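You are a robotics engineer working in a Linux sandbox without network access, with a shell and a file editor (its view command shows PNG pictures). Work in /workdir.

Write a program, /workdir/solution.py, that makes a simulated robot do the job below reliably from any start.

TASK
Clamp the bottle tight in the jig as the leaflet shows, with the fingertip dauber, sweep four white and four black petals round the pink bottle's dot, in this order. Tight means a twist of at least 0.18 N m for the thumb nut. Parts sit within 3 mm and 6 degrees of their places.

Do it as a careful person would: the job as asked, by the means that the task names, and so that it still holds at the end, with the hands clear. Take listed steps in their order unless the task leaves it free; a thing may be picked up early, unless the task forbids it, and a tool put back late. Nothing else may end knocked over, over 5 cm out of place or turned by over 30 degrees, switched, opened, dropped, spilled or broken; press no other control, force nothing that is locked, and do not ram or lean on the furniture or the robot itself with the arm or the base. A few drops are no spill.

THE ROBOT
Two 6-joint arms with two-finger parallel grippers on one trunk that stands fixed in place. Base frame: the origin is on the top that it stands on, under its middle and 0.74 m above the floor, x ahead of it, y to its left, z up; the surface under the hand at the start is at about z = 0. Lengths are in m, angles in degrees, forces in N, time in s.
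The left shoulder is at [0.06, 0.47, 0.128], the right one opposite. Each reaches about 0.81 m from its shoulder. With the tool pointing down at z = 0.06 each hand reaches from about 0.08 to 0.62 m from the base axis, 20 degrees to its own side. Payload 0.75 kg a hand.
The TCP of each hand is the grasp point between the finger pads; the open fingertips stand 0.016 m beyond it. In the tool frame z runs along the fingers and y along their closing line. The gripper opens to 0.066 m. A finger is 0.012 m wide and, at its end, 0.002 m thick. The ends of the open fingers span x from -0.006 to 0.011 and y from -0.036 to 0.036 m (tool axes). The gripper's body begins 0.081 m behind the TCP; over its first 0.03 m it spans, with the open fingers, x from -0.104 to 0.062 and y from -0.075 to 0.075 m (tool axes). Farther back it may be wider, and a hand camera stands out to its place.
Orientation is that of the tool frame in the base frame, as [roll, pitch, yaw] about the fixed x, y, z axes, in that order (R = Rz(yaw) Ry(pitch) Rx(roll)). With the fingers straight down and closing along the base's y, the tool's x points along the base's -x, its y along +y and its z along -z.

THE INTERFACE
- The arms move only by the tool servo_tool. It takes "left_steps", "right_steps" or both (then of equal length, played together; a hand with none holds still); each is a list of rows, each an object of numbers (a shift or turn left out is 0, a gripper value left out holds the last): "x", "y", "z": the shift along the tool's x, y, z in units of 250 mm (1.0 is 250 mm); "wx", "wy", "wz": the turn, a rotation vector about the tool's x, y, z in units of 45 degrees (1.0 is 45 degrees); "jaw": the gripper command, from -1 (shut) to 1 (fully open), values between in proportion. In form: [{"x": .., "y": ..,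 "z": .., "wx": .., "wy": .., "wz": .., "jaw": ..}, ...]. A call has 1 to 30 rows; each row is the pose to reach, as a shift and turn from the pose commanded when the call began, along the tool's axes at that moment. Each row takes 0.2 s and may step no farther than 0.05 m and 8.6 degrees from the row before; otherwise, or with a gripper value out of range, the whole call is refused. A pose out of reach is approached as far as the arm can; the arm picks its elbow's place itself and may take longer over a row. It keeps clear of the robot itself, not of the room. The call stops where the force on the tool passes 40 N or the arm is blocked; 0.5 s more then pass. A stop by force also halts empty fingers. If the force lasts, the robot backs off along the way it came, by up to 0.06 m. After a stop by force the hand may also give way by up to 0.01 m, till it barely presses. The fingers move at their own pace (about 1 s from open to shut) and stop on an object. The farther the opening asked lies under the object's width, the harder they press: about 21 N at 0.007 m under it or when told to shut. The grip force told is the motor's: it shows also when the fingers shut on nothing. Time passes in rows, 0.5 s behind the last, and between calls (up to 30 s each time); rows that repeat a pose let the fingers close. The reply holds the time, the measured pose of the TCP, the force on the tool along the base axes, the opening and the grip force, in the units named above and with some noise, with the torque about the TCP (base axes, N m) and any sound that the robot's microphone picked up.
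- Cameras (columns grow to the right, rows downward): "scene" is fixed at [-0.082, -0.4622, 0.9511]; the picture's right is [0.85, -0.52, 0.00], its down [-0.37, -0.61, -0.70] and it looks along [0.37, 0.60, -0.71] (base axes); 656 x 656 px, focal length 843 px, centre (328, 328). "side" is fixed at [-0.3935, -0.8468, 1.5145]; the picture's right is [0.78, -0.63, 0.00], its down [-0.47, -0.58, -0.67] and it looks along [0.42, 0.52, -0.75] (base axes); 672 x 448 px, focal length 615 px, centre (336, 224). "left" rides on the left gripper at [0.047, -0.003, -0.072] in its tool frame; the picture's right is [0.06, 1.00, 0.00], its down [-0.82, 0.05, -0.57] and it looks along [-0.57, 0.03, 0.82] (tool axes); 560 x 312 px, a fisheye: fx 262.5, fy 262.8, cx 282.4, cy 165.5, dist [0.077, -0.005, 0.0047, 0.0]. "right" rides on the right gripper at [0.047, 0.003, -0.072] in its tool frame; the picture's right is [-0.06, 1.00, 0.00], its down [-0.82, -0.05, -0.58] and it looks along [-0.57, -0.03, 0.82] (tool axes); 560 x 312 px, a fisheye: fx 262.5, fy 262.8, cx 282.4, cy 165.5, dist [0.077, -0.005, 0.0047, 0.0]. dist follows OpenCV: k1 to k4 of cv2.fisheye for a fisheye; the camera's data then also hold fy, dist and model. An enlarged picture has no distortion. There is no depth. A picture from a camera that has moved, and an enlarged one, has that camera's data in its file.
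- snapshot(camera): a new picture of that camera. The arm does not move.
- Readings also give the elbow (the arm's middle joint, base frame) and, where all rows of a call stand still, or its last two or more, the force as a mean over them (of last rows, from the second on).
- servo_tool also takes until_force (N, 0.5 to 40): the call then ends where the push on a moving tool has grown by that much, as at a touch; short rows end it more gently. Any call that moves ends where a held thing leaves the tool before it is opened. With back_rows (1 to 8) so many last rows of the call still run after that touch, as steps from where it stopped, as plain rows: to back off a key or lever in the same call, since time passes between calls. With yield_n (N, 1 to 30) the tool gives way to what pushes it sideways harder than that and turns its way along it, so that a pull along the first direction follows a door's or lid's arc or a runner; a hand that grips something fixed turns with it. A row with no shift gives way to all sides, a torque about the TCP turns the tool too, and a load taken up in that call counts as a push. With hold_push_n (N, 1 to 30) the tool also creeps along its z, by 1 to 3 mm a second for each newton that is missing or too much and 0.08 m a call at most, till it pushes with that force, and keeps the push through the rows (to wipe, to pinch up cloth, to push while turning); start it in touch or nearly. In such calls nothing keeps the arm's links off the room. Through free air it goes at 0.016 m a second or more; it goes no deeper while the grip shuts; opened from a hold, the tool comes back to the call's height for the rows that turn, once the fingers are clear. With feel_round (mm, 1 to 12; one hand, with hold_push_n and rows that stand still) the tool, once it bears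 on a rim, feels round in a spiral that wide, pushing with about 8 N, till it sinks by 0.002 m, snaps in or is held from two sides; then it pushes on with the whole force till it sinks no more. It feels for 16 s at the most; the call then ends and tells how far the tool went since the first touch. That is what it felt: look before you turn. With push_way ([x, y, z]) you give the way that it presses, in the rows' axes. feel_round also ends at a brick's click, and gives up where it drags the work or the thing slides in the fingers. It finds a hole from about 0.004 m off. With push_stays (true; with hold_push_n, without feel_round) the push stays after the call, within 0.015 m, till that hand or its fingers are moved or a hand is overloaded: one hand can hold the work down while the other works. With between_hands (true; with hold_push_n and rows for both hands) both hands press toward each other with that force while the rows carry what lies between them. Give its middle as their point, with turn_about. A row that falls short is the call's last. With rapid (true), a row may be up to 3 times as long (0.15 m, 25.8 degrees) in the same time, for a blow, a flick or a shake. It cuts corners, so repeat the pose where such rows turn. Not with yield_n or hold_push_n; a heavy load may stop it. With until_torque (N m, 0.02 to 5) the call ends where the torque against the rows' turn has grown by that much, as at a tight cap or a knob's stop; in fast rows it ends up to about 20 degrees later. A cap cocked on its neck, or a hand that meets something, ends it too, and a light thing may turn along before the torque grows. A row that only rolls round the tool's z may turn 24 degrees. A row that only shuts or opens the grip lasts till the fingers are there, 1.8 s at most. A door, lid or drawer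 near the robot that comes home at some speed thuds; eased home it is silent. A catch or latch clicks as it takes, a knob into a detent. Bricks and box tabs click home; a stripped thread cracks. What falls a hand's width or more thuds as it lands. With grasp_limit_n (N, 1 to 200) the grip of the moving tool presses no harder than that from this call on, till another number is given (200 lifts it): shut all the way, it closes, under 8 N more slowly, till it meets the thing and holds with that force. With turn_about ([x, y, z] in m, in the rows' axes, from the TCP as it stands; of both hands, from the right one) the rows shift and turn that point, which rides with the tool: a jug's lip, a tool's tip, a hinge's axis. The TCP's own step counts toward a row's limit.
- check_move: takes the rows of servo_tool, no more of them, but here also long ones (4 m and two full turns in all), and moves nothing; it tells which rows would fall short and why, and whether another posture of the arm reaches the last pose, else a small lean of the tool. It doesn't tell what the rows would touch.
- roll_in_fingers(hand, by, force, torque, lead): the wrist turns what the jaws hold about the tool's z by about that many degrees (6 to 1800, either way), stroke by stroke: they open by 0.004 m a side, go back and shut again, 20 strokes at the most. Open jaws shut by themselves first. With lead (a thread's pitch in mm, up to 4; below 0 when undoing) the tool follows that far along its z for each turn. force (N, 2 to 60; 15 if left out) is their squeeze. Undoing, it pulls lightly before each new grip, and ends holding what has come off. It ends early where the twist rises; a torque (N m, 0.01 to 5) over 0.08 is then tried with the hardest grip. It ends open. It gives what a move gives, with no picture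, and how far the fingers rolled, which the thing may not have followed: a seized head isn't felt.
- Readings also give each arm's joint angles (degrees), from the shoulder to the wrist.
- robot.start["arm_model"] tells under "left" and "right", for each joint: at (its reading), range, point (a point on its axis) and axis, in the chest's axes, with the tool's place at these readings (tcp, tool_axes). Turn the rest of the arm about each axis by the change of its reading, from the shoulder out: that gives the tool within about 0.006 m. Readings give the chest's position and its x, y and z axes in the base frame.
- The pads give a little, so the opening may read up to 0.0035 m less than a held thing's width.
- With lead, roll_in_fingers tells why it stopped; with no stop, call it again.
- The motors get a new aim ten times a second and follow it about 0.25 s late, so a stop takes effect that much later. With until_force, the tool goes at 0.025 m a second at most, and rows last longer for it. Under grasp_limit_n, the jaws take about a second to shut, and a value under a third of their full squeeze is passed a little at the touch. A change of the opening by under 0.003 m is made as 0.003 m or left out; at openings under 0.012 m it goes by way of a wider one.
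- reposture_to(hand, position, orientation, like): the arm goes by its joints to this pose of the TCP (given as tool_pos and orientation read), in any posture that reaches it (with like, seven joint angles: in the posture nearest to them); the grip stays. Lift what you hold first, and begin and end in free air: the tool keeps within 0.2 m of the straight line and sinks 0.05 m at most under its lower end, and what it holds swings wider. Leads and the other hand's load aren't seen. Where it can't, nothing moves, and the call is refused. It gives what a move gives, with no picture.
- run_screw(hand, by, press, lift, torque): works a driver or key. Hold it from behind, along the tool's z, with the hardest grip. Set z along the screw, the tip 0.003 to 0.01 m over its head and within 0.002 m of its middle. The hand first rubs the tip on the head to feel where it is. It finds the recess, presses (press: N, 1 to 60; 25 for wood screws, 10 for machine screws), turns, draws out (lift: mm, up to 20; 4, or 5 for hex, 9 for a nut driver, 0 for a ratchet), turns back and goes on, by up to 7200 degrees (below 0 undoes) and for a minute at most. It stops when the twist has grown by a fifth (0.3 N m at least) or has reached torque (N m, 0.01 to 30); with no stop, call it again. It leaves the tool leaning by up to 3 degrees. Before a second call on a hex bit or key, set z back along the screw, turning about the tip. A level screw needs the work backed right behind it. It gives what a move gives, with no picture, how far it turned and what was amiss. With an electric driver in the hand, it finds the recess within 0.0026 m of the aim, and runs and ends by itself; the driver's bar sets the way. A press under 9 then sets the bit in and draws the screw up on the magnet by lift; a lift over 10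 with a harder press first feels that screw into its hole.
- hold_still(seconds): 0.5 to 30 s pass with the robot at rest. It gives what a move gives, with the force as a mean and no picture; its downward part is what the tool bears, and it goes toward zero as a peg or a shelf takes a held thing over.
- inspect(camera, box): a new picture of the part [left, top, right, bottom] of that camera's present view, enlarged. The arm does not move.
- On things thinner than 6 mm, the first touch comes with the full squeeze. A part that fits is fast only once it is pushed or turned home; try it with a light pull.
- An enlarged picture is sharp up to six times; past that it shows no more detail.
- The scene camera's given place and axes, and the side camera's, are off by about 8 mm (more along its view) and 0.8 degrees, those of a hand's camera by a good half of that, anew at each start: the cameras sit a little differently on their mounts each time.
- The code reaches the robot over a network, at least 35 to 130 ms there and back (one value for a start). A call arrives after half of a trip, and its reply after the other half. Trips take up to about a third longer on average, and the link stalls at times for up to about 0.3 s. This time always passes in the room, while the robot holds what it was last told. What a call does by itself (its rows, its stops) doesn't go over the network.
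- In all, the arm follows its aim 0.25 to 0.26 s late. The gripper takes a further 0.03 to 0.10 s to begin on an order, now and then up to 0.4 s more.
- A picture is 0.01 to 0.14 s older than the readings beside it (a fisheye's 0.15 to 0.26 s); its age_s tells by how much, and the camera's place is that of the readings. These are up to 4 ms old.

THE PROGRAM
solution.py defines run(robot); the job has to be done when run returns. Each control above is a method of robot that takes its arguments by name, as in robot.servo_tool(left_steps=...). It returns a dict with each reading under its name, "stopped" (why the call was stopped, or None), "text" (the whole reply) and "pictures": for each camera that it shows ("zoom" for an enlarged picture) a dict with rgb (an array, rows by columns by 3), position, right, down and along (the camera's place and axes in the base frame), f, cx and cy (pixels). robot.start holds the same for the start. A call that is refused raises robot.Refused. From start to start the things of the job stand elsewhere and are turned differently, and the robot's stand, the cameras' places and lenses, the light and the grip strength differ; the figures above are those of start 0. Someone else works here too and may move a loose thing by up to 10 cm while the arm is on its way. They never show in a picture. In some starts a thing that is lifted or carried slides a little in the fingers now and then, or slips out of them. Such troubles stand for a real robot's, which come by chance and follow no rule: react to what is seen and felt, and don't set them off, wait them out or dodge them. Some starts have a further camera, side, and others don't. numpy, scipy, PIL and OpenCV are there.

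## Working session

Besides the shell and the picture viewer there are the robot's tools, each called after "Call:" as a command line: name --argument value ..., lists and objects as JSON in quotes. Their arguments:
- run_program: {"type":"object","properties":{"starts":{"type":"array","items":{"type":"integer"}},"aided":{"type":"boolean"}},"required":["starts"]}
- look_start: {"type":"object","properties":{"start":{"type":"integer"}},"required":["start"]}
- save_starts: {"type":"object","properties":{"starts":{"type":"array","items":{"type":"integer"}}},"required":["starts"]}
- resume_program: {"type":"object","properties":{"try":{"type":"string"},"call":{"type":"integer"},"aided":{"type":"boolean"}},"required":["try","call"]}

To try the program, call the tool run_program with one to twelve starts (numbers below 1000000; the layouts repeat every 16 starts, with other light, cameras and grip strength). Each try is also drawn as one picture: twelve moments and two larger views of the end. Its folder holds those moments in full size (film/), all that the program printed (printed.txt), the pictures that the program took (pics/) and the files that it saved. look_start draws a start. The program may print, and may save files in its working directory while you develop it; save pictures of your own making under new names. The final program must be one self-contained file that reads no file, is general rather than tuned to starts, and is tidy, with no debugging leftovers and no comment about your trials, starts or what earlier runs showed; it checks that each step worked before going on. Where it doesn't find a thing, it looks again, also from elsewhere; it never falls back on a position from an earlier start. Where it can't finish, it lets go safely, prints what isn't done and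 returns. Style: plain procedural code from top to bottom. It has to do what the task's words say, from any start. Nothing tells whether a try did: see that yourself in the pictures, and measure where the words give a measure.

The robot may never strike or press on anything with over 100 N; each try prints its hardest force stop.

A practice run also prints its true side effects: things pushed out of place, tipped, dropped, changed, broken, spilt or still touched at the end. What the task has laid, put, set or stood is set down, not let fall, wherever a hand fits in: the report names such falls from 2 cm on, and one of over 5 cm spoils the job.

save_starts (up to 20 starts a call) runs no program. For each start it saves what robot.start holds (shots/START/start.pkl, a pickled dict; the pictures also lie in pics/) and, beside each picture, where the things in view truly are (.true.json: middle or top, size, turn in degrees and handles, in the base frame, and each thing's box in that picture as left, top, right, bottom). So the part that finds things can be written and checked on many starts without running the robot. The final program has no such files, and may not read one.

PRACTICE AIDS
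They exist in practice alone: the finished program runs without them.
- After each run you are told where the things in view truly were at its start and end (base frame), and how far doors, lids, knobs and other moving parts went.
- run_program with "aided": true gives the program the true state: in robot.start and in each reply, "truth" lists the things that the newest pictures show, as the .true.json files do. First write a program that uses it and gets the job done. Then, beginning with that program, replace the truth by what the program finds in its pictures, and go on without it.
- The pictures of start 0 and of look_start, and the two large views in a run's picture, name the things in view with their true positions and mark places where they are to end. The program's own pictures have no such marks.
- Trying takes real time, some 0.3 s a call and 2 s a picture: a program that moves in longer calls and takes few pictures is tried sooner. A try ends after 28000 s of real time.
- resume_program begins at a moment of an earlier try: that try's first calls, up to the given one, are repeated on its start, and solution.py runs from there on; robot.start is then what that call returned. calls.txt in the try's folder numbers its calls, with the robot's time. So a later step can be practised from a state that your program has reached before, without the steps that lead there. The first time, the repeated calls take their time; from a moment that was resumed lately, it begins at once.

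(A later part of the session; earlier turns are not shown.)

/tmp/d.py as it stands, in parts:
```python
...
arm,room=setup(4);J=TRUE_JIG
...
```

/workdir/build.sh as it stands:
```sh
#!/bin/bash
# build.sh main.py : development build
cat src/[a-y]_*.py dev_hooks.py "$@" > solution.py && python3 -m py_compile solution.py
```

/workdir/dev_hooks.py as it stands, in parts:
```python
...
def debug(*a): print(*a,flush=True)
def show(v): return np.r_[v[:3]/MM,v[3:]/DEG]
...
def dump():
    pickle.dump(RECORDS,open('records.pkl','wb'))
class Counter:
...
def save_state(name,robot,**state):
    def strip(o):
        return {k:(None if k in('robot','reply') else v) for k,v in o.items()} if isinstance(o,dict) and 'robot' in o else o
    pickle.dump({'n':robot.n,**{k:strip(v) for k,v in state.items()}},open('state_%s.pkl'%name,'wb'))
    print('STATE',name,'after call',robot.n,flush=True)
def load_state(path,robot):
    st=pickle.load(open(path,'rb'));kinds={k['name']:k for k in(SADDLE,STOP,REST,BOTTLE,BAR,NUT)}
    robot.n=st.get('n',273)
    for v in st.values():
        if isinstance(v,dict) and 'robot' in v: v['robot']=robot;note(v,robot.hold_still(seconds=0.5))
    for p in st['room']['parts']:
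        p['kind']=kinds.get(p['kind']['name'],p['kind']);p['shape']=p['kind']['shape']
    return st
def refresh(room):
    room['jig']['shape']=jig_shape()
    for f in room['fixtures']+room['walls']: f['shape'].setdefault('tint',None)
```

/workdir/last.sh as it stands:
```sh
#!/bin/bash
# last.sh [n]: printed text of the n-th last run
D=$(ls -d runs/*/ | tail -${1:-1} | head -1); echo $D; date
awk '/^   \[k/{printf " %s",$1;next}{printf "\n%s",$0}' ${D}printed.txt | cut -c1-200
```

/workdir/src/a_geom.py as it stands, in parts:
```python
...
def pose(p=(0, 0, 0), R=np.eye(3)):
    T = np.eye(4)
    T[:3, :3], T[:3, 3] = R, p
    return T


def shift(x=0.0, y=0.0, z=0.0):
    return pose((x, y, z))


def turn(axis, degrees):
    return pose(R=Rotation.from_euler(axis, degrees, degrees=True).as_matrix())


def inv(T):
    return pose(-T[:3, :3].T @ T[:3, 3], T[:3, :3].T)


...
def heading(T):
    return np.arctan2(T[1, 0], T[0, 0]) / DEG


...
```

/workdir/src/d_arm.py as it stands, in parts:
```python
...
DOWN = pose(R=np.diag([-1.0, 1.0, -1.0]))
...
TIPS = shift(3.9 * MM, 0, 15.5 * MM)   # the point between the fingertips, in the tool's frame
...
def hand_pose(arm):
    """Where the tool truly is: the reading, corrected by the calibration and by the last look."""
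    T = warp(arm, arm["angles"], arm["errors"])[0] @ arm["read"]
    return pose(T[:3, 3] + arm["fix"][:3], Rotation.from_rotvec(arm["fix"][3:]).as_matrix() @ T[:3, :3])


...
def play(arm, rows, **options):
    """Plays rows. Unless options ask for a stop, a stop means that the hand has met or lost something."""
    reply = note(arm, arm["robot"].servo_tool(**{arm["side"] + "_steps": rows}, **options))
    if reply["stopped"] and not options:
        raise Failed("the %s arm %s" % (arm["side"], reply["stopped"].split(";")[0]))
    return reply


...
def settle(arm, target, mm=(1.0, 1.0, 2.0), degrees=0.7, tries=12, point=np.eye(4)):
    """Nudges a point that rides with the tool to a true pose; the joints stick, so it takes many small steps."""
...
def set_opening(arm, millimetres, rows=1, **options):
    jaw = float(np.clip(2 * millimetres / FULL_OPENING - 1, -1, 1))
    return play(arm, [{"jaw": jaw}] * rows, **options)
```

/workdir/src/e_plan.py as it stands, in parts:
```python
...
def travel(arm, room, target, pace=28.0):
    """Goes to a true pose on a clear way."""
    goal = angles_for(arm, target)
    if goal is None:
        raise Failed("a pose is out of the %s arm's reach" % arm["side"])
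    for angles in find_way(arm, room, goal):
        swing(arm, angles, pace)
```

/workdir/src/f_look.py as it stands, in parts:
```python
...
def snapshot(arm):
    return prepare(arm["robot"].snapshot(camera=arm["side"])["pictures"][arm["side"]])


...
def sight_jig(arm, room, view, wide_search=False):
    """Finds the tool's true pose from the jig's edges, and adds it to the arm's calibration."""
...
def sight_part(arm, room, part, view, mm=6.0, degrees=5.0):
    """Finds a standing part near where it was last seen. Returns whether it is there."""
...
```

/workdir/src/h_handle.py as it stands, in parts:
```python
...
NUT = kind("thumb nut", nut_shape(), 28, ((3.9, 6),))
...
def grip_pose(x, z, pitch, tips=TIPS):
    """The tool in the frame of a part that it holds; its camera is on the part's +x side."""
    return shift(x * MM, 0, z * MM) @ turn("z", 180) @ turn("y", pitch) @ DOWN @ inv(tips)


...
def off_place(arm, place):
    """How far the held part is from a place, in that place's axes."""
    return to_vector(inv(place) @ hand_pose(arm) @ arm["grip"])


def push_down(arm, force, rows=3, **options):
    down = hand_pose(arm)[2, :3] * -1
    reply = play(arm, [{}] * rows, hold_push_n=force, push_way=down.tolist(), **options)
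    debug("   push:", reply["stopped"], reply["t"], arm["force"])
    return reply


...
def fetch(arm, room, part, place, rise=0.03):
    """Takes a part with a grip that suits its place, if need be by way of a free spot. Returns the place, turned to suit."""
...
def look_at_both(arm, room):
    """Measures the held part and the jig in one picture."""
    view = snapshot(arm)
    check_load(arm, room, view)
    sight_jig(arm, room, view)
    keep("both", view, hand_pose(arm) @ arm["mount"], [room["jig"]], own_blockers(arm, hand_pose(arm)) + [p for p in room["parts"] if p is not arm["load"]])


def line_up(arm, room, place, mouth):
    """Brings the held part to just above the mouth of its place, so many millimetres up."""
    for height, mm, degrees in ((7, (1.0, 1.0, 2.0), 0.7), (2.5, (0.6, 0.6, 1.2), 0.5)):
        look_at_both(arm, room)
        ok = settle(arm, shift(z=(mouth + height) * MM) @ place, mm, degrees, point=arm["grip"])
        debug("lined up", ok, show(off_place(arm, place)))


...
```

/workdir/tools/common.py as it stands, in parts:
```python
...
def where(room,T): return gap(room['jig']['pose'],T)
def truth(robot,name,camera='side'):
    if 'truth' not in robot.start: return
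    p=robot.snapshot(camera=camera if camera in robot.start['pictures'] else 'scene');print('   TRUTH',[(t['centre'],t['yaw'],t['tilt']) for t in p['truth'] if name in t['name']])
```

Call:
resume_program --try "019_start0" --call 273 --aided true

```text
start 0: the program ran to its end; ended at 870 s after 99 calls; force stops 0; side effects: none; picture: runs/020_start0/film.png
truly, at the start (base frame, m): bottle saddle middle [0.499, 0.213, 0.023], turned 6.0 degrees; end stop middle [0.43, 0.485, 0.043], turned -90.0 degrees; bottle saddle middle [0.304, 0.399, 0.023], turned 152.0 degrees; end stop middle [0.43, 0.385, 0.043], turned -90.0 degrees; neck rest middle [0.177, 0.31, 0.037], turned -140.0 degrees; clamp bar middle [0.203, 0.471, 0.007], turned 158.0 degrees; pink bottle middle [0.43, 0.1, 0.04], turned 0.0 degrees; thumb nut middle [0.361, 0.246, 0.009], turned -58.0 degrees; thumb nut middle [0.463, 0.581, 0.009], turned -14.0 degrees; fingertip dauber middle [0.432, -0.125, 0.05], turned -90.0 degrees; drying rack middle [0.28, -0.285, 0.014], turned -90.0 degrees; resin palette middle [0.445, -0.273, 0.008], turned 82.0 degrees; drying rack leaflet middle [0.624, -0.335, 0.133], turned -90.0 degrees
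truly, at the end (base frame, m): bottle saddle middle [0.275, 0.005, 0.029], turned 90.0 degrees; end stop middle [0.271, -0.045, 0.05], turned -90.0 degrees; bottle saddle middle [0.275, 0.094, 0.029], turned 90.0 degrees; end stop middle [0.275, 0.264, 0.045], turned -90.0 degrees; neck rest middle [0.274, 0.2, 0.055], turned -91.0 degrees; clamp bar middle [0.276, 0.199, 0.099], turned -90.0 degrees; pink bottle middle [0.275, 0.107, 0.073], turned 0.0 degrees; thumb nut middle [0.239, 0.2, 0.116], turned 86.0 degrees; thumb nut middle [0.463, 0.581, 0.009], turned -14.0 degrees; fingertip dauber middle [0.432, -0.125, 0.05], turned -90.0 degrees; drying rack middle [0.28, -0.285, 0.014], turned -90.0 degrees; jig leaflet middle [0.629, 0.128, 0.133], turned -89.0 degrees; resin palette middle [0.445, -0.273, 0.008], turned 82.0 degrees; drying rack leaflet middle [0.624, -0.335, 0.133], turned -90.0 degrees
-0.7, 179.8]
right_force: [0.1, -0.7, -0.9]
right_mean force: [0.15, 0.04, -0.12]
right_moment: [0.02, 0.03, 0.01]
right_opening: 0.0661
right_grip_force: 0.0
right_joint angles: [-0.3, -19.0, 0.0, 90.9, 0.3, 108.8, 0.0]
right_elbow: [0.018, -0.4701, 0.4311]
chest position: [-0.0, -0.0001, 0.1281]
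chest axes: [[1.0, 0.0, 0.0], [0.0, 1.0, 0.0], [0.0, 0.0, 1.0]]
stops so far: 7, the hardest at 44 N
fingers rolled: 720.0
strokes: 5
[  1.8   -1.15   8.01   7.09   1.51 156.27]
   TRUTH [([0.239, 0.2, 0.117], -90.0, 0), ([0.463, 0.581, 0.009], -14.0, 0)]
t: 818.5
left_tool_pos: [0.2468, 0.2059, 0.1204]
left_orientation: [-174.6, -1.0, -35.0]
left_force: [1.9, -3.4, 0.9]
left_mean force: [1.85, -4.0, 1.45]
left_moment: [0.08, 0.13, 0.09]
left_opening: 0.0652
left_grip_force: 0.1
left_joint angles: [58.0, -2.2, 0.0, 113.9, -5.7, 69.6, -154.9]
left_elbow: [0.0849, 0.429, 0.4299]
right_tool_pos: [0.3011, -0.4701, 0.3247]
right_orientation: [179.7, -0.7, 179.8]
right_force: [-0.6, 0.1, 0.5]
right_mean force: [0.15, -0.1, -0.01]
right_moment: [-0.02, 0.0, -0.01]
right_opening: 0.0661
right_grip_force: 0.1
right_joint angles: [-0.3, -19.0, 0.0, 90.9, 0.3, 108.8, 0.0]
right_elbow: [0.018, -0.4701, 0.4311]
chest position: [-0.0, -0.0001, 0.1281]
chest axes: [[1.0, 0.0, 0.0], [0.0, 1.0, 0.0], [0.0, 0.0, 1.0]]
stops so far: 7, the hardest at 44 N
fingers rolled: 516.0
strokes: 4
[ -1.51  -2.25  -4.88   7.     1.23 145.46]
   TRUTH [([0.239, 0.2, 0.116], 123.0, 0), ([0.463, 0.581, 0.009], -14.0, 0)]
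t: 870.3
left_tool_pos: [0.267, 0.2328, 0.1183]
left_orientation: [178.3, -5.1, 64.6]
left_force: [-1.2, 2.1, 0.8]
left_mean force: [-1.36, 1.62, 0.25]
left_moment: [-0.19, -0.03, 0.01]
left_opening: 0.0
left_grip_force: 15.8
left_joint angles: [52.3, -3.8, 0.0, 116.1, -5.8, 68.5, -61.1]
left_elbow: [0.0839, 0.4389, 0.4308]
right_tool_pos: [0.3011, -0.4701, 0.3247]
right_orientation: [179.7, -0.7, 179.8]
right_force: [-0.2, -0.6, 0.0]
right_mean force: [-0.14, -0.15, -0.12]
right_moment: [-0.01, -0.04, -0.05]
right_opening: 0.0661
right_grip_force: 0.1
right_joint angles: [-0.3, -19.0, 0.0, 90.9, 0.3, 108.8, 0.0]
right_elbow: [0.018, -0.4701, 0.4311]
chest position: [-0.0, -0.0001, 0.1281]
chest axes: [[1.0, 0.0, 0.0], [0.0, 1.0, 0.0], [0.0, 0.0, 1.0]]
stops so far: 7, the hardest at 44 N
fingers rolled: 61.0
strokes: 2
stopped: the grip shut on nothing
[ -22.75  -27.95   -6.95   -5.87   -1.01 -114.69]
   TRUTH [([0.239, 0.2, 0.116], 86.0, 0), ([0.463, 0.581, 0.009], -14.0, 0)]
```

```bash
cd /workdir; ./last.sh
```

```text
runs/020_start0/
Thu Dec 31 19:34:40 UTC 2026

grasp [ 28.46 180.     1.   -10.    15.  ]
way with 1 vias; gaps [20. 20. 20.]
clamp bar match 0.98 of 231 [ 1.61  0.12 -0.48  0.05 -0.15 -0.35] [k001]
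clamp bar match 0.94 of 254 [-0.07  0.07  0.04 -0.7  -0.18  0.14] [k002]
settled [-0.55 -0.27 -1.36 -0.18  0.16  0.08]
closed 20.400000000000002 20.7
load match 0.98 of 231 [ 0.33 -0.43  0.9  -0.79 -0.15 -0.28] [k003]
load match 0.99 of 180 [-0.25  1.97 -0.93  9.02 -0.07 -1.87] [k004]
fetched 9.861659616305369 [-0.18 -0.11 -0.98] [-3.98  1.22 26.58]
set aside at [  9.33 280.57   0.    -0.     0.   160.71]
way with 0 vias; gaps [16.28 20.  ]
load match 0.99 of 181 [-0.08  0.1   0.16  0.54  0.29 -0.  ] [k005]
   push: None 514.4 [ 0.57 -0.33  4.22]
down [-1.24 -1.05  0.5  -0.02  0.58  0.14]
grasp [8.28 0.   1.   0.   0.  ]
clamp bar match 0.91 of 196 [ 0.38  0.35  1.22 -0.   -0.04 -0.08] [k006]
clamp bar match 0.93 of 195 [-0.34  0.12 -0.52 -0.03  0.01 -0.08] [k007]
settled [ 0.99  0.5  -0.4  -0.2  -0.09 -0.25]
closed 19.0 21.0
load match 0.99 of 181 [ 0.14 -0.35  0.2   0.09  0.22  0.18] [k008]
load match 0.99 of 180 [-0.14  0.01 -0.31  0.11  0.4   0.05] [k009]
fetched 5.153366431143073 [ 0.01  0.01 -1.  ] [-7.05 -0.27 24.02]
way with 1 vias; gaps [20. 20. 20.]
load match 1.00 of 181 [ 0.68 -0.04 -1.33  0.06 -3.26  0.19] [k010]
jig match 0.95 of 171 [-0.16 -0.38 -0.17  0.17  0.04  0.13] [k011]
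lined up True [ 0.37 -0.2  36.34 -0.52 -0.66  0.23]
load match 1.00 of 181 [ 0.04 -0.03  0.13 -0.13 -0.15 -0.05] [k012]
jig match 0.90 of 130 [-0.43  0.41  0.08  0.09  0.17 -0.17] [k013]
lined up True [-0.1   0.19 33.63  0.02  0.13  0.01]
   push: stopped in row 3 (left hand): it sank and bears again, or is held from two sides; the commanded pose is now the measured one 552.2 [ 0.65 -1.23  6.56]
felt [-0.02 -0.91  0.45  1.04  1.41  0.12]
   push: None 553.8 [ 0.53 -0.85  9.35]
load match 0.96 of 164 [ 0.46 -0.01  0.17 -0.22 -2.04  0.02] [k014]
jig match 0.96 of 165 [ 0.36 -0.31  0.31 -0.1  -0.1   0.15] [k015]
seen [-0.06  0.74  0.33  1.21 -0.21 -0.03]
clamp bar match 0.81 of 186 [ 1.18  0.56  1.23  0.03  0.02 -0.17] [k016]
STATE nut after call 324
grasp [  2.6 330.    0.    0.    0. ]
way with 2 vias; gaps [20.   20.   19.58 18.52]
thumb nut match 0.95 of 91 [ 1.21  0.4  -0.88 -0.02  0.02  0.  ] [k017]
thumb nut match 0.79 of 91 [-0.33 -0.07 -0.05  0.02 -0.1   0.  ] [k018]
settled [ 0.79  0.45  0.18 -0.14  0.07 -0.21]
closed 25.499999999999996 21.3
load match 0.86 of 57 [-0.3  -0.36  0.07  0.51 -1.69  0.  ] [k019]
load match 0.98 of 57 [ 0.66 -0.04  0.5  -0.09 -1.17 -0.  ] [k020]
fetched 1.3828587676588084 [-0.05  0.01 -1.  ] [-0.47 -0.1  20.73]
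STATE nutheld after call 344
way with 4 vias; gaps [ 9.66 14.29 18.08 13.71 20.   20.  ]
load match 0.98 of 57 [-0.15 -0.09 -0.3  -0.04 -0.13  0.  ] [k021]
jig match 0.95 of 259 [-0.19 -0.69 -0.11  0.03 -0.11 -0.02] [k022]
lined up True [-0.85 -0.23 24.31  0.19  0.35  0.24]
load match 0.98 of 57 [-0.01 -0.01 -0.   -0.16 -0.01 -0.  ] [k023]
jig match 0.95 of 242 [ 0.15  0.52 -0.41  0.18 -0.09  0.08] [k024]
lined up True [ 0.12 -0.32 18.75 -0.29 -0.27  0.2 ]
   push: None 617.4 [-0.23  0.87  1.38]
on stud [-1.43  2.28 16.55  0.4   0.14  0.21] [ 58.6  -3.5 111.1  -5.6  73.   60. ]
t: 619.0
left_tool_pos: [0.2448, 0.2027, 0.1378]
left_orientation: [176.3, -4.0, 80.2]
left_force: [0.1, -0.5, 9.0]
left_moment: [0.23, 0.13, 0.05]
left_opening: 0.0252
left_grip_force: 20.5
left_joint angles: [58.7, -3.4, 0.0, 111.8, -5.7, 72.3, -39.5]
left_elbow: [0.082, 0.435, 0.431]
right_tool_pos: [0.3011, -0.4701, 0.3247]
right_orientation: [179.7, -0.7, 179.8]
right_force: [0.4, 0.1, -1.2]
right_moment: [-0.01, -0.01, -0.02]
right_opening: 0.0661
right_grip_force: 0.1
right_joint angles: [-0.3, -19.0, 0.0, 90.9, 0.3, 108.8, 0.0]
right_elbow: [0.018, -0.4701, 0.4311]
left joints allow a turn about the tool's z of: [130.0, -210.0]
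chest position: [-0.0, -0.0001, 0.1281]
chest axes: [[1.0, 0.0, 0.0001], [0.0, 1.0, 0.0], [-0.0001, 0.0, 1.0]]
stops so far: 7, the hardest at 44 N
turned [  0.15   2.25  12.67  -4.97  -0.31 -99.34] [ 58.7  -3.4 111.8  -5.7  72.3 -39.5]
   TRUTH [([0.238, 0.198, 0.129], 16.0, 9), ([0.463, 0.581, 0.009], -14.0, 0)]
t: 682.9
left_tool_pos: [0.244, 0.2056, 0.1352]
left_orientation: [-174.6, -1.8, -27.6]
left_force: [0.4, -0.3, -1.3]
left_mean force: [0.98, -0.47, -1.74]
left_moment: [-0.26, -0.01, 0.03]
left_opening: 0.0602
left_grip_force: 0.0
left_joint angles: [58.6, -3.3, 0.0, 112.2, -5.8, 72.4, -147.1]
left_elbow: [0.082, 0.434, 0.431]
right_tool_pos: [0.3011, -0.4701, 0.3247]
right_orientation: [179.7, -0.7, 179.8]
right_force: [-1.1, 0.5, -0.6]
right_mean force: [-0.05, 0.07, 0.08]
right_moment: [0.02, 0.0, 0.02]
right_opening: 0.0661
right_grip_force: 0.0
right_joint angles: [-0.3, -19.0, 0.0, 90.9, 0.3, 108.8, 0.0]
right_elbow: [0.018, -0.4701, 0.4311]
chest position: [-0.0, -0.0001, 0.1281]
chest axes: [[1.0, 0.0, 0.0], [0.0, 1.0, 0.0], [0.0, 0.0, 1.0]]
stops so far: 7, the hardest at 44 N
fingers rolled: 830.0
strokes: 6
[  1.57  -1.89   9.89   7.5    1.47 152.74]
   TRUTH [([0.239, 0.2, 0.12], -93.0, 0), ([0.463, 0.581, 0.009], -14.0, 0)]
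t: 743.2
left_tool_pos: [0.2439, 0.2049, 0.1333]
left_orientation: [-174.8, -1.7, -24.1]
left_force: [-0.8, 2.8, -1.8]
left_mean force: [-1.0, 2.61, -2.2]
left_moment: [-0.25, -0.02, 0.01]
left_opening: 0.0594
left_grip_force: 0.1
left_joint angles: [58.5, -2.9, 0.0, 112.1, -5.5, 72.4, -143.8]
left_elbow: [0.0831, 0.432, 0.4309]
right_tool_pos: [0.3011, -0.4701, 0.3247]
right_orientation: [179.7, -0.7, 179.8]
right_force: [0.1, -0.7, -0.9]
right_mean force: [0.15, 0.04, -0.12]
right_moment: [0.02, 0.03, 0.01]
right_opening: 0.0661
right_grip_force: 0.0
right_joint angles: [-0.3, -19.0, 0.0, 90.9, 0.3, 108.8, 0.0]
right_elbow: [0.018, -0.4701, 0.4311]
chest position: [-0.0, -0.0001, 0.1281]
chest axes: [[1.0, 0.0, 0.0], [0.0, 1.0, 0.0], [0.0, 0.0, 1.0]]
stops so far: 7, the hardest at 44 N
fingers rolled: 720.0
strokes: 5
[  1.8   -1.15   8.01   7.09   1.51 156.27]
   TRUTH [([0.239, 0.2, 0.117], -90.0, 0), ([0.463, 0.581, 0.009], -14.0, 0)]
t: 818.5
left_tool_pos: [0.2468, 0.2059, 0.1204]
left_orientation: [-174.6, -1.0, -35.0]
left_force: [1.9, -3.4, 0.9]
left_mean force: [1.85, -4.0, 1.45]
left_moment: [0.08, 0.13, 0.09]
left_opening: 0.0652
left_grip_force: 0.1
left_joint angles: [58.0, -2.2, 0.0, 113.9, -5.7, 69.6, -154.9]
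left_elbow: [0.0849, 0.429, 0.4299]
right_tool_pos: [0.3011, -0.4701, 0.3247]
right_orientation: [179.7, -0.7, 179.8]
right_force: [-0.6, 0.1, 0.5]
right_mean force: [0.15, -0.1, -0.01]
right_moment: [-0.02, 0.0, -0.01]
right_opening: 0.0661
right_grip_force: 0.1
right_joint angles: [-0.3, -19.0, 0.0, 90.9, 0.3, 108.8, 0.0]
right_elbow: [0.018, -0.4701, 0.4311]
chest position: [-0.0, -0.0001, 0.1281]
chest axes: [[1.0, 0.0, 0.0], [0.0, 1.0, 0.0], [0.0, 0.0, 1.0]]
stops so far: 7, the hardest at 44 N
fingers rolled: 516.0
strokes: 4
[ -1.51  -2.25  -4.88   7.     1.23 145.46]
   TRUTH [([0.239, 0.2, 0.116], 123.0, 0), ([0.463, 0.581, 0.009], -14.0, 0)]
t: 870.3
left_tool_pos: [0.267, 0.2328, 0.1183]
left_orientation: [178.3, -5.1, 64.6]
left_force: [-1.2, 2.1, 0.8]
left_mean force: [-1.36, 1.62, 0.25]
left_moment: [-0.19, -0.03, 0.01]
left_opening: 0.0
left_grip_force: 15.8
left_joint angles: [52.3, -3.8, 0.0, 116.1, -5.8, 68.5, -61.1]
left_elbow: [0.0839, 0.4389, 0.4308]
right_tool_pos: [0.3011, -0.4701, 0.3247]
right_orientation: [179.7, -0.7, 179.8]
right_force: [-0.2, -0.6, 0.0]
right_mean force: [-0.14, -0.15, -0.12]
right_moment: [-0.01, -0.04, -0.05]
right_opening: 0.0661
right_grip_force: 0.1
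right_joint angles: [-0.3, -19.0, 0.0, 90.9, 0.3, 108.8, 0.0]
right_elbow: [0.018, -0.4701, 0.4311]
chest position: [-0.0, -0.0001, 0.1281]
chest axes: [[1.0, 0.0, 0.0], [0.0, 1.0, 0.0], [0.0, 0.0, 1.0]]
stops so far: 7, the hardest at 44 N
fingers rolled: 61.0
strokes: 2
stopped: the grip shut on nothing
[ -22.75  -27.95   -6.95   -5.87   -1.01 -114.69]
   TRUTH [([0.239, 0.2, 0.116], 86.0, 0), ([0.463, 0.581, 0.009], -14.0, 0)]
```

```bash
cd /workdir; cat > src/i_nuts.py <<'EOF'

# ---------------------------------------------------------------- the thumb nuts

WRIST_END = 160.0      # degrees either way; the last joint's angle falls as the tool turns clockwise


def roll(arm, degrees, pace=23.0, **options):
    """Turns the tool about its own axis, clockwise as seen from behind."""
    count = int(np.ceil(abs(degrees) / pace))
    return play(arm, [{"wz": float(degrees * k / count / 45)} for k in range(1, count + 1)], **options)


def upright_at(arm, point):
    """The tool pointing straight down at a point, turned as it is now."""
    return pose(point) @ turn("z", heading(hand_pose(arm)) + 180) @ DOWN


def start_nut(arm, room, place):
    travel(arm, room, shift(z=0.039) @ place @ inv(arm["grip"]))
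    look_at_both(arm, room)
    place = place @ pose(R=(inv(DOWN) @ arm["grip"])[:3, :3])
    line_up(arm, room, place, 17)
    push_down(arm, 5, feel_round=2)
    debug("on stud", show(off_place(arm, place)), arm["angles"])
EOF
cat > /tmp/x6.py <<'EOF'
def run(robot):
    robot=Counter(robot)
    st=load_state('/workdir/runs/020_start0/state_nutheld.pkl',robot);arm,room=st['left'],st['room'];J=room['jig']['pose'];refresh(room)
    def mom(): return np.array(arm['reply']['left_moment'])
    try:
        place=st['place'];nut=arm['load']
        start_nut(arm,room,place);truth(robot,'nut')
        grip=grip_pose(3.9,6,0)
        for k in range(9):
            a=arm['angles'][5]
            r=roll(arm,a+WRIST_END,hold_push_n=3,until_torque=0.08)
            print('stroke',round(a-arm['angles'][5]),r['t'],r['stopped'],mom(),arm['force'],where(room,hand_pose(arm)@TIPS)[:3]);truth(robot,'nut')
            if r['stopped'] and k: break
            nut['pose']=pose((hand_pose(arm)@arm['grip'])[:3,3]);arm['load']=None
            set_opening(arm,40,2)
            roll(arm,arm['angles'][5]-WRIST_END)
            view=snapshot(arm);sight_jig(arm,room,view);sight_part(arm,room,nut,view,2,0);print('   nut',where(room,nut['pose'])[:3],mom())
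            ok=settle(arm,upright_at(arm,nut['pose'][:3,3]+[0,0,0.0215]),(1,1,1),1.0)
            arm['grip']=inv(hand_pose(arm))@nut['pose'];set_opening(arm,0,2);print('   ',ok,arm['opening'],arm['reply']['t'])
        save_state('snug',robot,left=arm,room=room,place=place)
        for k in range(25):
            r=roll(arm,3,3);r=play(arm,[{}]*2);print(k,arm['angles'][5],mom(),r['text'].split('sound')[1][:40] if 'sound' in r['text'] else '')
            if k%5==4: truth(robot,'nut')
    except Failed as e: print('FAILED',e)
    finally: dump()
EOF
sed -i "s/for t in p\['truth'\] if name in t\['name'\]\])/for t in p['truth'] if name in t['name'] and (name!='nut' or t['centre'][2]>.02)])/" tools/common.py
./build.sh tools/common.py /tmp/x6.py
```

```text
(no output)
```

Call:
resume_program --try "020_start0" --call 344 --aided true

```text
start 0: the program ran to its end; ended at 678 s after 47 calls; force stops 1, the hardest at 40 N; side effects: none; picture: runs/021_start0/film.png
truly, at the start (base frame, m): bottle saddle middle [0.499, 0.213, 0.023], turned 6.0 degrees; end stop middle [0.43, 0.485, 0.043], turned -90.0 degrees; bottle saddle middle [0.304, 0.399, 0.023], turned 152.0 degrees; end stop middle [0.43, 0.385, 0.043], turned -90.0 degrees; neck rest middle [0.177, 0.31, 0.037], turned -140.0 degrees; clamp bar middle [0.203, 0.471, 0.007], turned 158.0 degrees; pink bottle middle [0.43, 0.1, 0.04], turned 0.0 degrees; thumb nut middle [0.361, 0.246, 0.009], turned -58.0 degrees; thumb nut middle [0.463, 0.581, 0.009], turned -14.0 degrees; fingertip dauber middle [0.432, -0.125, 0.05], turned -90.0 degrees; drying rack middle [0.28, -0.285, 0.014], turned -90.0 degrees; resin palette middle [0.445, -0.273, 0.008], turned 82.0 degrees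; drying rack leaflet middle [0.624, -0.335, 0.133], turned -90.0 degrees
truly, at the end (base frame, m): bottle saddle middle [0.275, 0.005, 0.029], turned 90.0 degrees; end stop middle [0.271, -0.045, 0.05], turned -90.0 degrees; bottle saddle middle [0.275, 0.094, 0.029], turned 90.0 degrees; end stop middle [0.275, 0.264, 0.045], turned -90.0 degrees; neck rest middle [0.274, 0.2, 0.055], turned -90.0 degrees; clamp bar middle [0.275, 0.2, 0.099], turned -90.0 degrees; pink bottle middle [0.275, 0.107, 0.073], turned 0.0 degrees; thumb nut middle [0.387, 0.164, 0.011], turned -55.0 degrees; fingertip dauber middle [0.432, -0.125, 0.05], turned -90.0 degrees; drying rack middle [0.28, -0.285, 0.014], turned -90.0 degrees; jig leaflet middle [0.629, 0.128, 0.133], turned -89.0 degrees; resin palette middle [0.445, -0.273, 0.008], turned 82.0 degrees; drying rack leaflet middle [0.624, -0.335, 0.133], turned -90.0 degrees
way with 6 vias; gaps [ 1.71 14.06 19.96 17.92 14.72 20.   20.   20.  ]
load match 0.83 of 60 [ 4.1   0.07  0.25 -0.07  2.12  0.  ]
   [k001]
jig match 0.94 of 241 [ 0.22  0.18 -0.27  0.21 -0.2   0.02]
   [k002]
load match 0.89 of 61 [ 0.23  0.05  0.38 -0.16  0.02 -0.  ]
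   [k003]
jig match 0.94 of 241 [ 0.38  0.17  0.27 -0.03 -0.13 -0.02]
   [k004]
lined up False [ 10.14   5.65  34.14  -1.46  -0.46 -59.01]
load match 0.94 of 62 [-0.01  0.01  0.28 -0.02  0.59  0.  ]
   [k005]
jig match 0.95 of 80 [ 0.32  0.85 -0.55 -0.06 -0.48  0.26]
   [k006]
lined up False [ 18.97  11.34  33.56  -2.88   1.18 -55.6 ]
   push: None 669.1 [ 0.98 -0.54  7.27]
on stud [ 20.17  11.7   -0.5   -3.23   0.15 -56.03] [ 50.8  -2.8 113.9  -0.1  69.6 174.1]
   TRUTH [([0.261, 0.212, 0.115], -123.0, 3)]
stroke 148 671.9 stopped in row 9 (left hand): the torque grew by the amount asked; the commanded pose is now the measured one [ 0.2   0.07 -0.05] [ 1.4 -1.   0.7] [-17.82 104.04 109.68]
   TRUTH [([0.258, 0.214, 0.115], 89.0, 4)]
jig match 0.62 of 79 [-0.01 -0.9   0.44 -0.17  0.    0.31]
thumb nut match 0.40 of 90 [-5.02 -2.35  2.79 -0.01 -0.12 -0.  ]
   [k007]
   nut [-17.89 103.64 105.58] [-0.26 -0.05 -0.65]
FAILED the left arm stopped in row 1 (left hand): the force on the tool passed its limit at 40 N (the readings are from after the stop)
```

```bash
cd /workdir; python3 - <<'EOF'
p='src/i_nuts.py';s=open(p).read()
s=s.replace('''    look_at_both(arm, room)
    place = place @ pose(R=(inv(DOWN) @ arm["grip"])[:3, :3])
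''','');open(p,'w').write(s)
p='/tmp/x6.py';s=open(p).read()
s=s.replace("state_nutheld","state_nut").replace("place=st['place'];nut=arm['load']","nut=[p for p in room['parts'] if p['kind'] is NUT][0];place=fetch(arm,room,nut,J@shift(-.036,.09,.106))")
s=s.replace("""            r=roll(arm,a+WRIST_END,hold_push_n=3,until_torque=0.08)""","""            r=roll(arm,a+WRIST_END if k else 20,hold_push_n=3,until_torque=0.08)""")
s=s.replace("            nut['pose']=pose(","            if k==0 and off_place(arm,place)[2]>.015: return\n            nut['pose']=pose(")
open(p,'w').write(s)
EOF
./build.sh tools/common.py /tmp/x6.py
```

```text
(no output)
```

Call:
resume_program --try "020_start0" --call 324 --aided true

```text
start 0: the program ran to its end; ended at 762 s after 163 calls; force stops 0; side effects: jig nut0 is still touched; picture: runs/022_start0/film.png
truly, at the start (base frame, m): bottle saddle middle [0.499, 0.213, 0.023], turned 6.0 degrees; end stop middle [0.43, 0.485, 0.043], turned -90.0 degrees; bottle saddle middle [0.304, 0.399, 0.023], turned 152.0 degrees; end stop middle [0.43, 0.385, 0.043], turned -90.0 degrees; neck rest middle [0.177, 0.31, 0.037], turned -140.0 degrees; clamp bar middle [0.203, 0.471, 0.007], turned 158.0 degrees; pink bottle middle [0.43, 0.1, 0.04], turned 0.0 degrees; thumb nut middle [0.361, 0.246, 0.009], turned -58.0 degrees; thumb nut middle [0.463, 0.581, 0.009], turned -14.0 degrees; fingertip dauber middle [0.432, -0.125, 0.05], turned -90.0 degrees; drying rack middle [0.28, -0.285, 0.014], turned -90.0 degrees; resin palette middle [0.445, -0.273, 0.008], turned 82.0 degrees; drying rack leaflet middle [0.624, -0.335, 0.133], turned -90.0 degrees
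truly, at the end (base frame, m): bottle saddle middle [0.275, 0.005, 0.029], turned 90.0 degrees; end stop middle [0.271, -0.045, 0.05], turned -90.0 degrees; bottle saddle middle [0.275, 0.094, 0.029], turned 90.0 degrees; end stop middle [0.275, 0.264, 0.045], turned -90.0 degrees; neck rest middle [0.274, 0.2, 0.055], turned -91.0 degrees; clamp bar middle [0.275, 0.2, 0.099], turned -90.0 degrees; pink bottle middle [0.275, 0.107, 0.073], turned 0.0 degrees; thumb nut middle [0.239, 0.2, 0.115], turned 124.0 degrees; thumb nut middle [0.463, 0.581, 0.009], turned -14.0 degrees; fingertip dauber middle [0.432, -0.125, 0.05], turned -90.0 degrees; drying rack middle [0.28, -0.285, 0.014], turned -90.0 degrees; jig leaflet middle [0.629, 0.128, 0.133], turned -89.0 degrees; resin palette middle [0.445, -0.273, 0.008], turned 82.0 degrees; drying rack leaflet middle [0.624, -0.335, 0.133], turned -90.0 degrees
6 0.06] [ 0.  -0.4  8.4] [-32.16  88.07 114.49]
   TRUTH [([0.239, 0.2, 0.119], -139.0, 0)]
jig match 0.71 of 58 [-0.09  0.56 -1.38 -0.27 -0.05  0.35]
thumb nut match 0.91 of 90 [ 0.45  0.28  0.95 -0.11  0.02  0.  ]
   [k012]
   nut [-35.9   90.54 109.61] [ 0.04 -0.07 -0.01]
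    True 25.499999999999996 673.5
stroke 320 679.2 None [ 0.42 -0.14  0.  ] [-0.7  1.4  7.1] [-33.06  88.69 115.23]
   TRUTH [([0.239, 0.2, 0.118], -101.0, 0)]
jig match 0.59 of 58 [ 0.67  0.91 -0.84 -0.27 -0.13  0.25]
thumb nut match 0.89 of 91 [ 0.28  0.12 -0.87 -0.01 -0.04 -0.  ]
   [k013]
   nut [-35.88  90.94 107.73] [0.19 0.06 0.01]
    True 25.2 687.8
stroke 319 691.6 None [0.11 0.31 0.07] [-0.5 -0.7  8.9] [-33.09  88.44 112.61]
   TRUTH [([0.239, 0.2, 0.117], -59.0, 0)]
jig match 0.68 of 69 [ 0.2   0.15 -0.22 -0.37 -0.02  0.36]
thumb nut match 0.87 of 90 [ 0.36 -0.74  1.41 -0.06 -0.04 -0.  ]
   [k014]
   nut [-36.12  90.49 107.35] [ 0.07 -0.03 -0.02]
    True 25.2 701.3
stroke 318 706.3 None [0.3  0.2  0.05] [-2.8  1.8 10.8] [-33.08  88.41 112.75]
   TRUTH [([0.239, 0.2, 0.116], -16.0, 0)]
jig match 0.51 of 68 [-0.76  0.44  0.54 -0.27 -0.13 -0.12]
thumb nut match 0.89 of 91 [-0.11  0.33 -0.67 -0.12 -0.07 -0.  ]
   [k015]
   nut [-35.9   90.62 105.72] [ 0.   -0.05  0.01]
    True 25.499999999999996 713.7
stroke 215 718.2 stopped in row 10 (left hand): the torque grew by the amount asked; the commanded pose is now the measured one [-0.13 -0.18 -0.17] [ 0.1 -0.3  0.5] [-34.63  94.09 110.03]
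   TRUTH [([0.239, 0.2, 0.115], 136.0, 0)]
STATE snug after call 432
0 -55.3 [-0.18 -0.28  0.1 ] 
1 -58.0 [-0.07 -0.14  0.21] 
2 -60.4 [-0.02 -0.05  0.24] 
3 -63.4 [-0.17 -0.07  0.33] 
4 -66.3 [ 0.09 -0.03  0.35] 
   TRUTH [([0.239, 0.2, 0.115], 128.0, 0)]
5 -69.2 [ 0.04 -0.1   0.34] 
6 -72.5 [ 0.06 -0.08  0.31] 
7 -75.3 [0.26 0.22 0.39] 
8 -78.5 [0.25 0.2  0.32] 
9 -81.7 [0.15 0.15 0.28] 
   TRUTH [([0.239, 0.2, 0.115], 125.0, 0)]
10 -84.8 [0.   0.   0.29] 
11 -88.6 [-0.25 -0.14  0.12] 
12 -91.6 [0.09 0.05 0.18] 
13 -94.7 [-0.02  0.01  0.15] 
14 -97.1 [0.09 0.1  0.16] 
   TRUTH [([0.239, 0.2, 0.115], 124.0, 0)]
15 -99.7 [-0.17 -0.1   0.17] 
16 -102.6 [-0.11 -0.12  0.25] 
17 -105.2 [0.11 0.01 0.34] 
18 -108.6 [0.11 0.08 0.26] 
19 -112.7 [-0.19 -0.27  0.08] 
   TRUTH [([0.239, 0.2, 0.115], 124.0, 0)]
20 -114.5 [-0.06 -0.27  0.25] 
21 -117.7 [-0.09 -0.14  0.22] 
22 -122.2 [ 0.01 -0.09  0.06] 
23 -125.1 [ 0.03 -0.02  0.09] 
24 -128.4 [-0.28 -0.12 -0.03] 
   TRUTH [([0.239, 0.2, 0.115], 124.0, 0)]
```

```bash
cd /workdir; ./last.sh | sed -n '1,45p' | cut -c1-150
```

```text
runs/022_start0/
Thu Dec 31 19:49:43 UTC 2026

grasp [  2.6 330.    0.    0.    0. ]
way with 2 vias; gaps [20.   20.   19.58 18.52]
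thumb nut match 0.92 of 91 [ 1.25  0.41 -0.66  0.    0.02  0.  ] [k001]
thumb nut match 0.84 of 91 [ 0.04  0.32 -0.22  0.02 -0.07  0.  ] [k002]
settled [ 0.75  0.46  0.17 -0.07  0.2  -0.  ]
closed 25.8 20.9
load match 0.86 of 58 [ 0.09 -0.41 -0.05  0.3  -2.73  0.  ] [k003]
load match 0.97 of 58 [-0.16 -0.12 -0.49 -0.12 -0.73 -0.  ] [k004]
fetched 1.016613239608553 [-0.06  0.   -1.  ] [-0.88  0.04 21.87]
way with 5 vias; gaps [ 8.59 19.22 15.73 14.87 17.29 20.   20.  ]
load match 0.96 of 57 [-0.1  -0.03 -0.08 -0.17  0.04 -0.  ] [k005]
jig match 0.93 of 261 [-0.02 -0.26  0.05  0.03 -0.13 -0.02] [k006]
lined up True [ 0.03  0.02 23.14  0.17  0.18  0.15]
load match 0.98 of 57 [-0.16 -0.03 -0.15 -0.12  0.16  0.  ] [k007]
jig match 0.95 of 240 [ 0.17  0.53  0.    0.09 -0.06 -0.  ] [k008]
lined up True [ 0.16 -0.33 19.89 -0.24  0.01 -0.12]
   push: stopped in row 3 (left hand): it sank and bears again, or is held from two sides; the commanded pose is now the measured one 619.0 [ 0.16 -0.
on stud [-0.59 -0.42  5.94  0.04  0.16 -0.2 ] [ 58.6  -3.6 113.   -5.7  70.9  59.5]
   TRUTH [([0.239, 0.2, 0.122], 116.0, 0)]
stroke 19 619.8 None [-0.51  0.04  0.06] [-0.3  2.5  0.4] [-40.52  92.11 118.05]
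   TRUTH [([0.239, 0.2, 0.122], 96.0, 0)]
jig match 0.81 of 52 [ 0.97  0.85 -0.73 -0.18  0.04  0.38]
thumb nut match 0.93 of 89 [-0.5   0.51  0.72 -0.2  -0.08 -0.  ] [k009]
   nut [-35.87  91.06 112.43] [0.15 0.05 0.01]
    True 26.9 627.2
stroke 316 631.4 None [0.31 0.07 0.04] [-2.4  3.7  8.3] [-33.48  88.52 117.77]
   TRUTH [([0.239, 0.2, 0.121], 140.0, 0)]
jig match 0.49 of 61 [ 0.82  0.4  -0.93 -0.39 -0.1   0.27]
thumb nut match 0.92 of 90 [ 1.09  0.59  0.15 -0.16 -0.07  0.  ] [k010]
   nut [-36.04  90.98 111.41] [ 0.02 -0.06 -0.03]
    True 26.9 640.1
stroke 319 643.5 None [ 0.14 -0.01  0.06] [-0.8  1.1  4.4] [-33.35  88.55 115.34]
   TRUTH [([0.239, 0.2, 0.12], -179.0, 0)]
jig match 0.71 of 58 [ 0.05  0.82 -0.77 -0.12 -0.07  0.45]
thumb nut match 0.87 of 90 [ 0.37  1.18  0.   -0.17 -0.13 -0.  ] [k011]
   nut [-36.05  90.84 110.13] [ 0.23  0.13 -0.01]
    True 26.3 658.5
stroke 318 664.7 None [0.15 0.16 0.06] [ 0.  -0.4  8.4] [-32.16  88.07 114.49]
   TRUTH [([0.239, 0.2, 0.119], -139.0, 0)]
jig match 0.71 of 58 [-0.09  0.56 -1.38 -0.27 -0.05  0.35]
thumb nut match 0.91 of 90 [ 0.45  0.28  0.95 -0.11  0.02  0.  ] [k012]
   nut [-35.9   90.54 109.61] [ 0.04 -0.07 -0.01]
```

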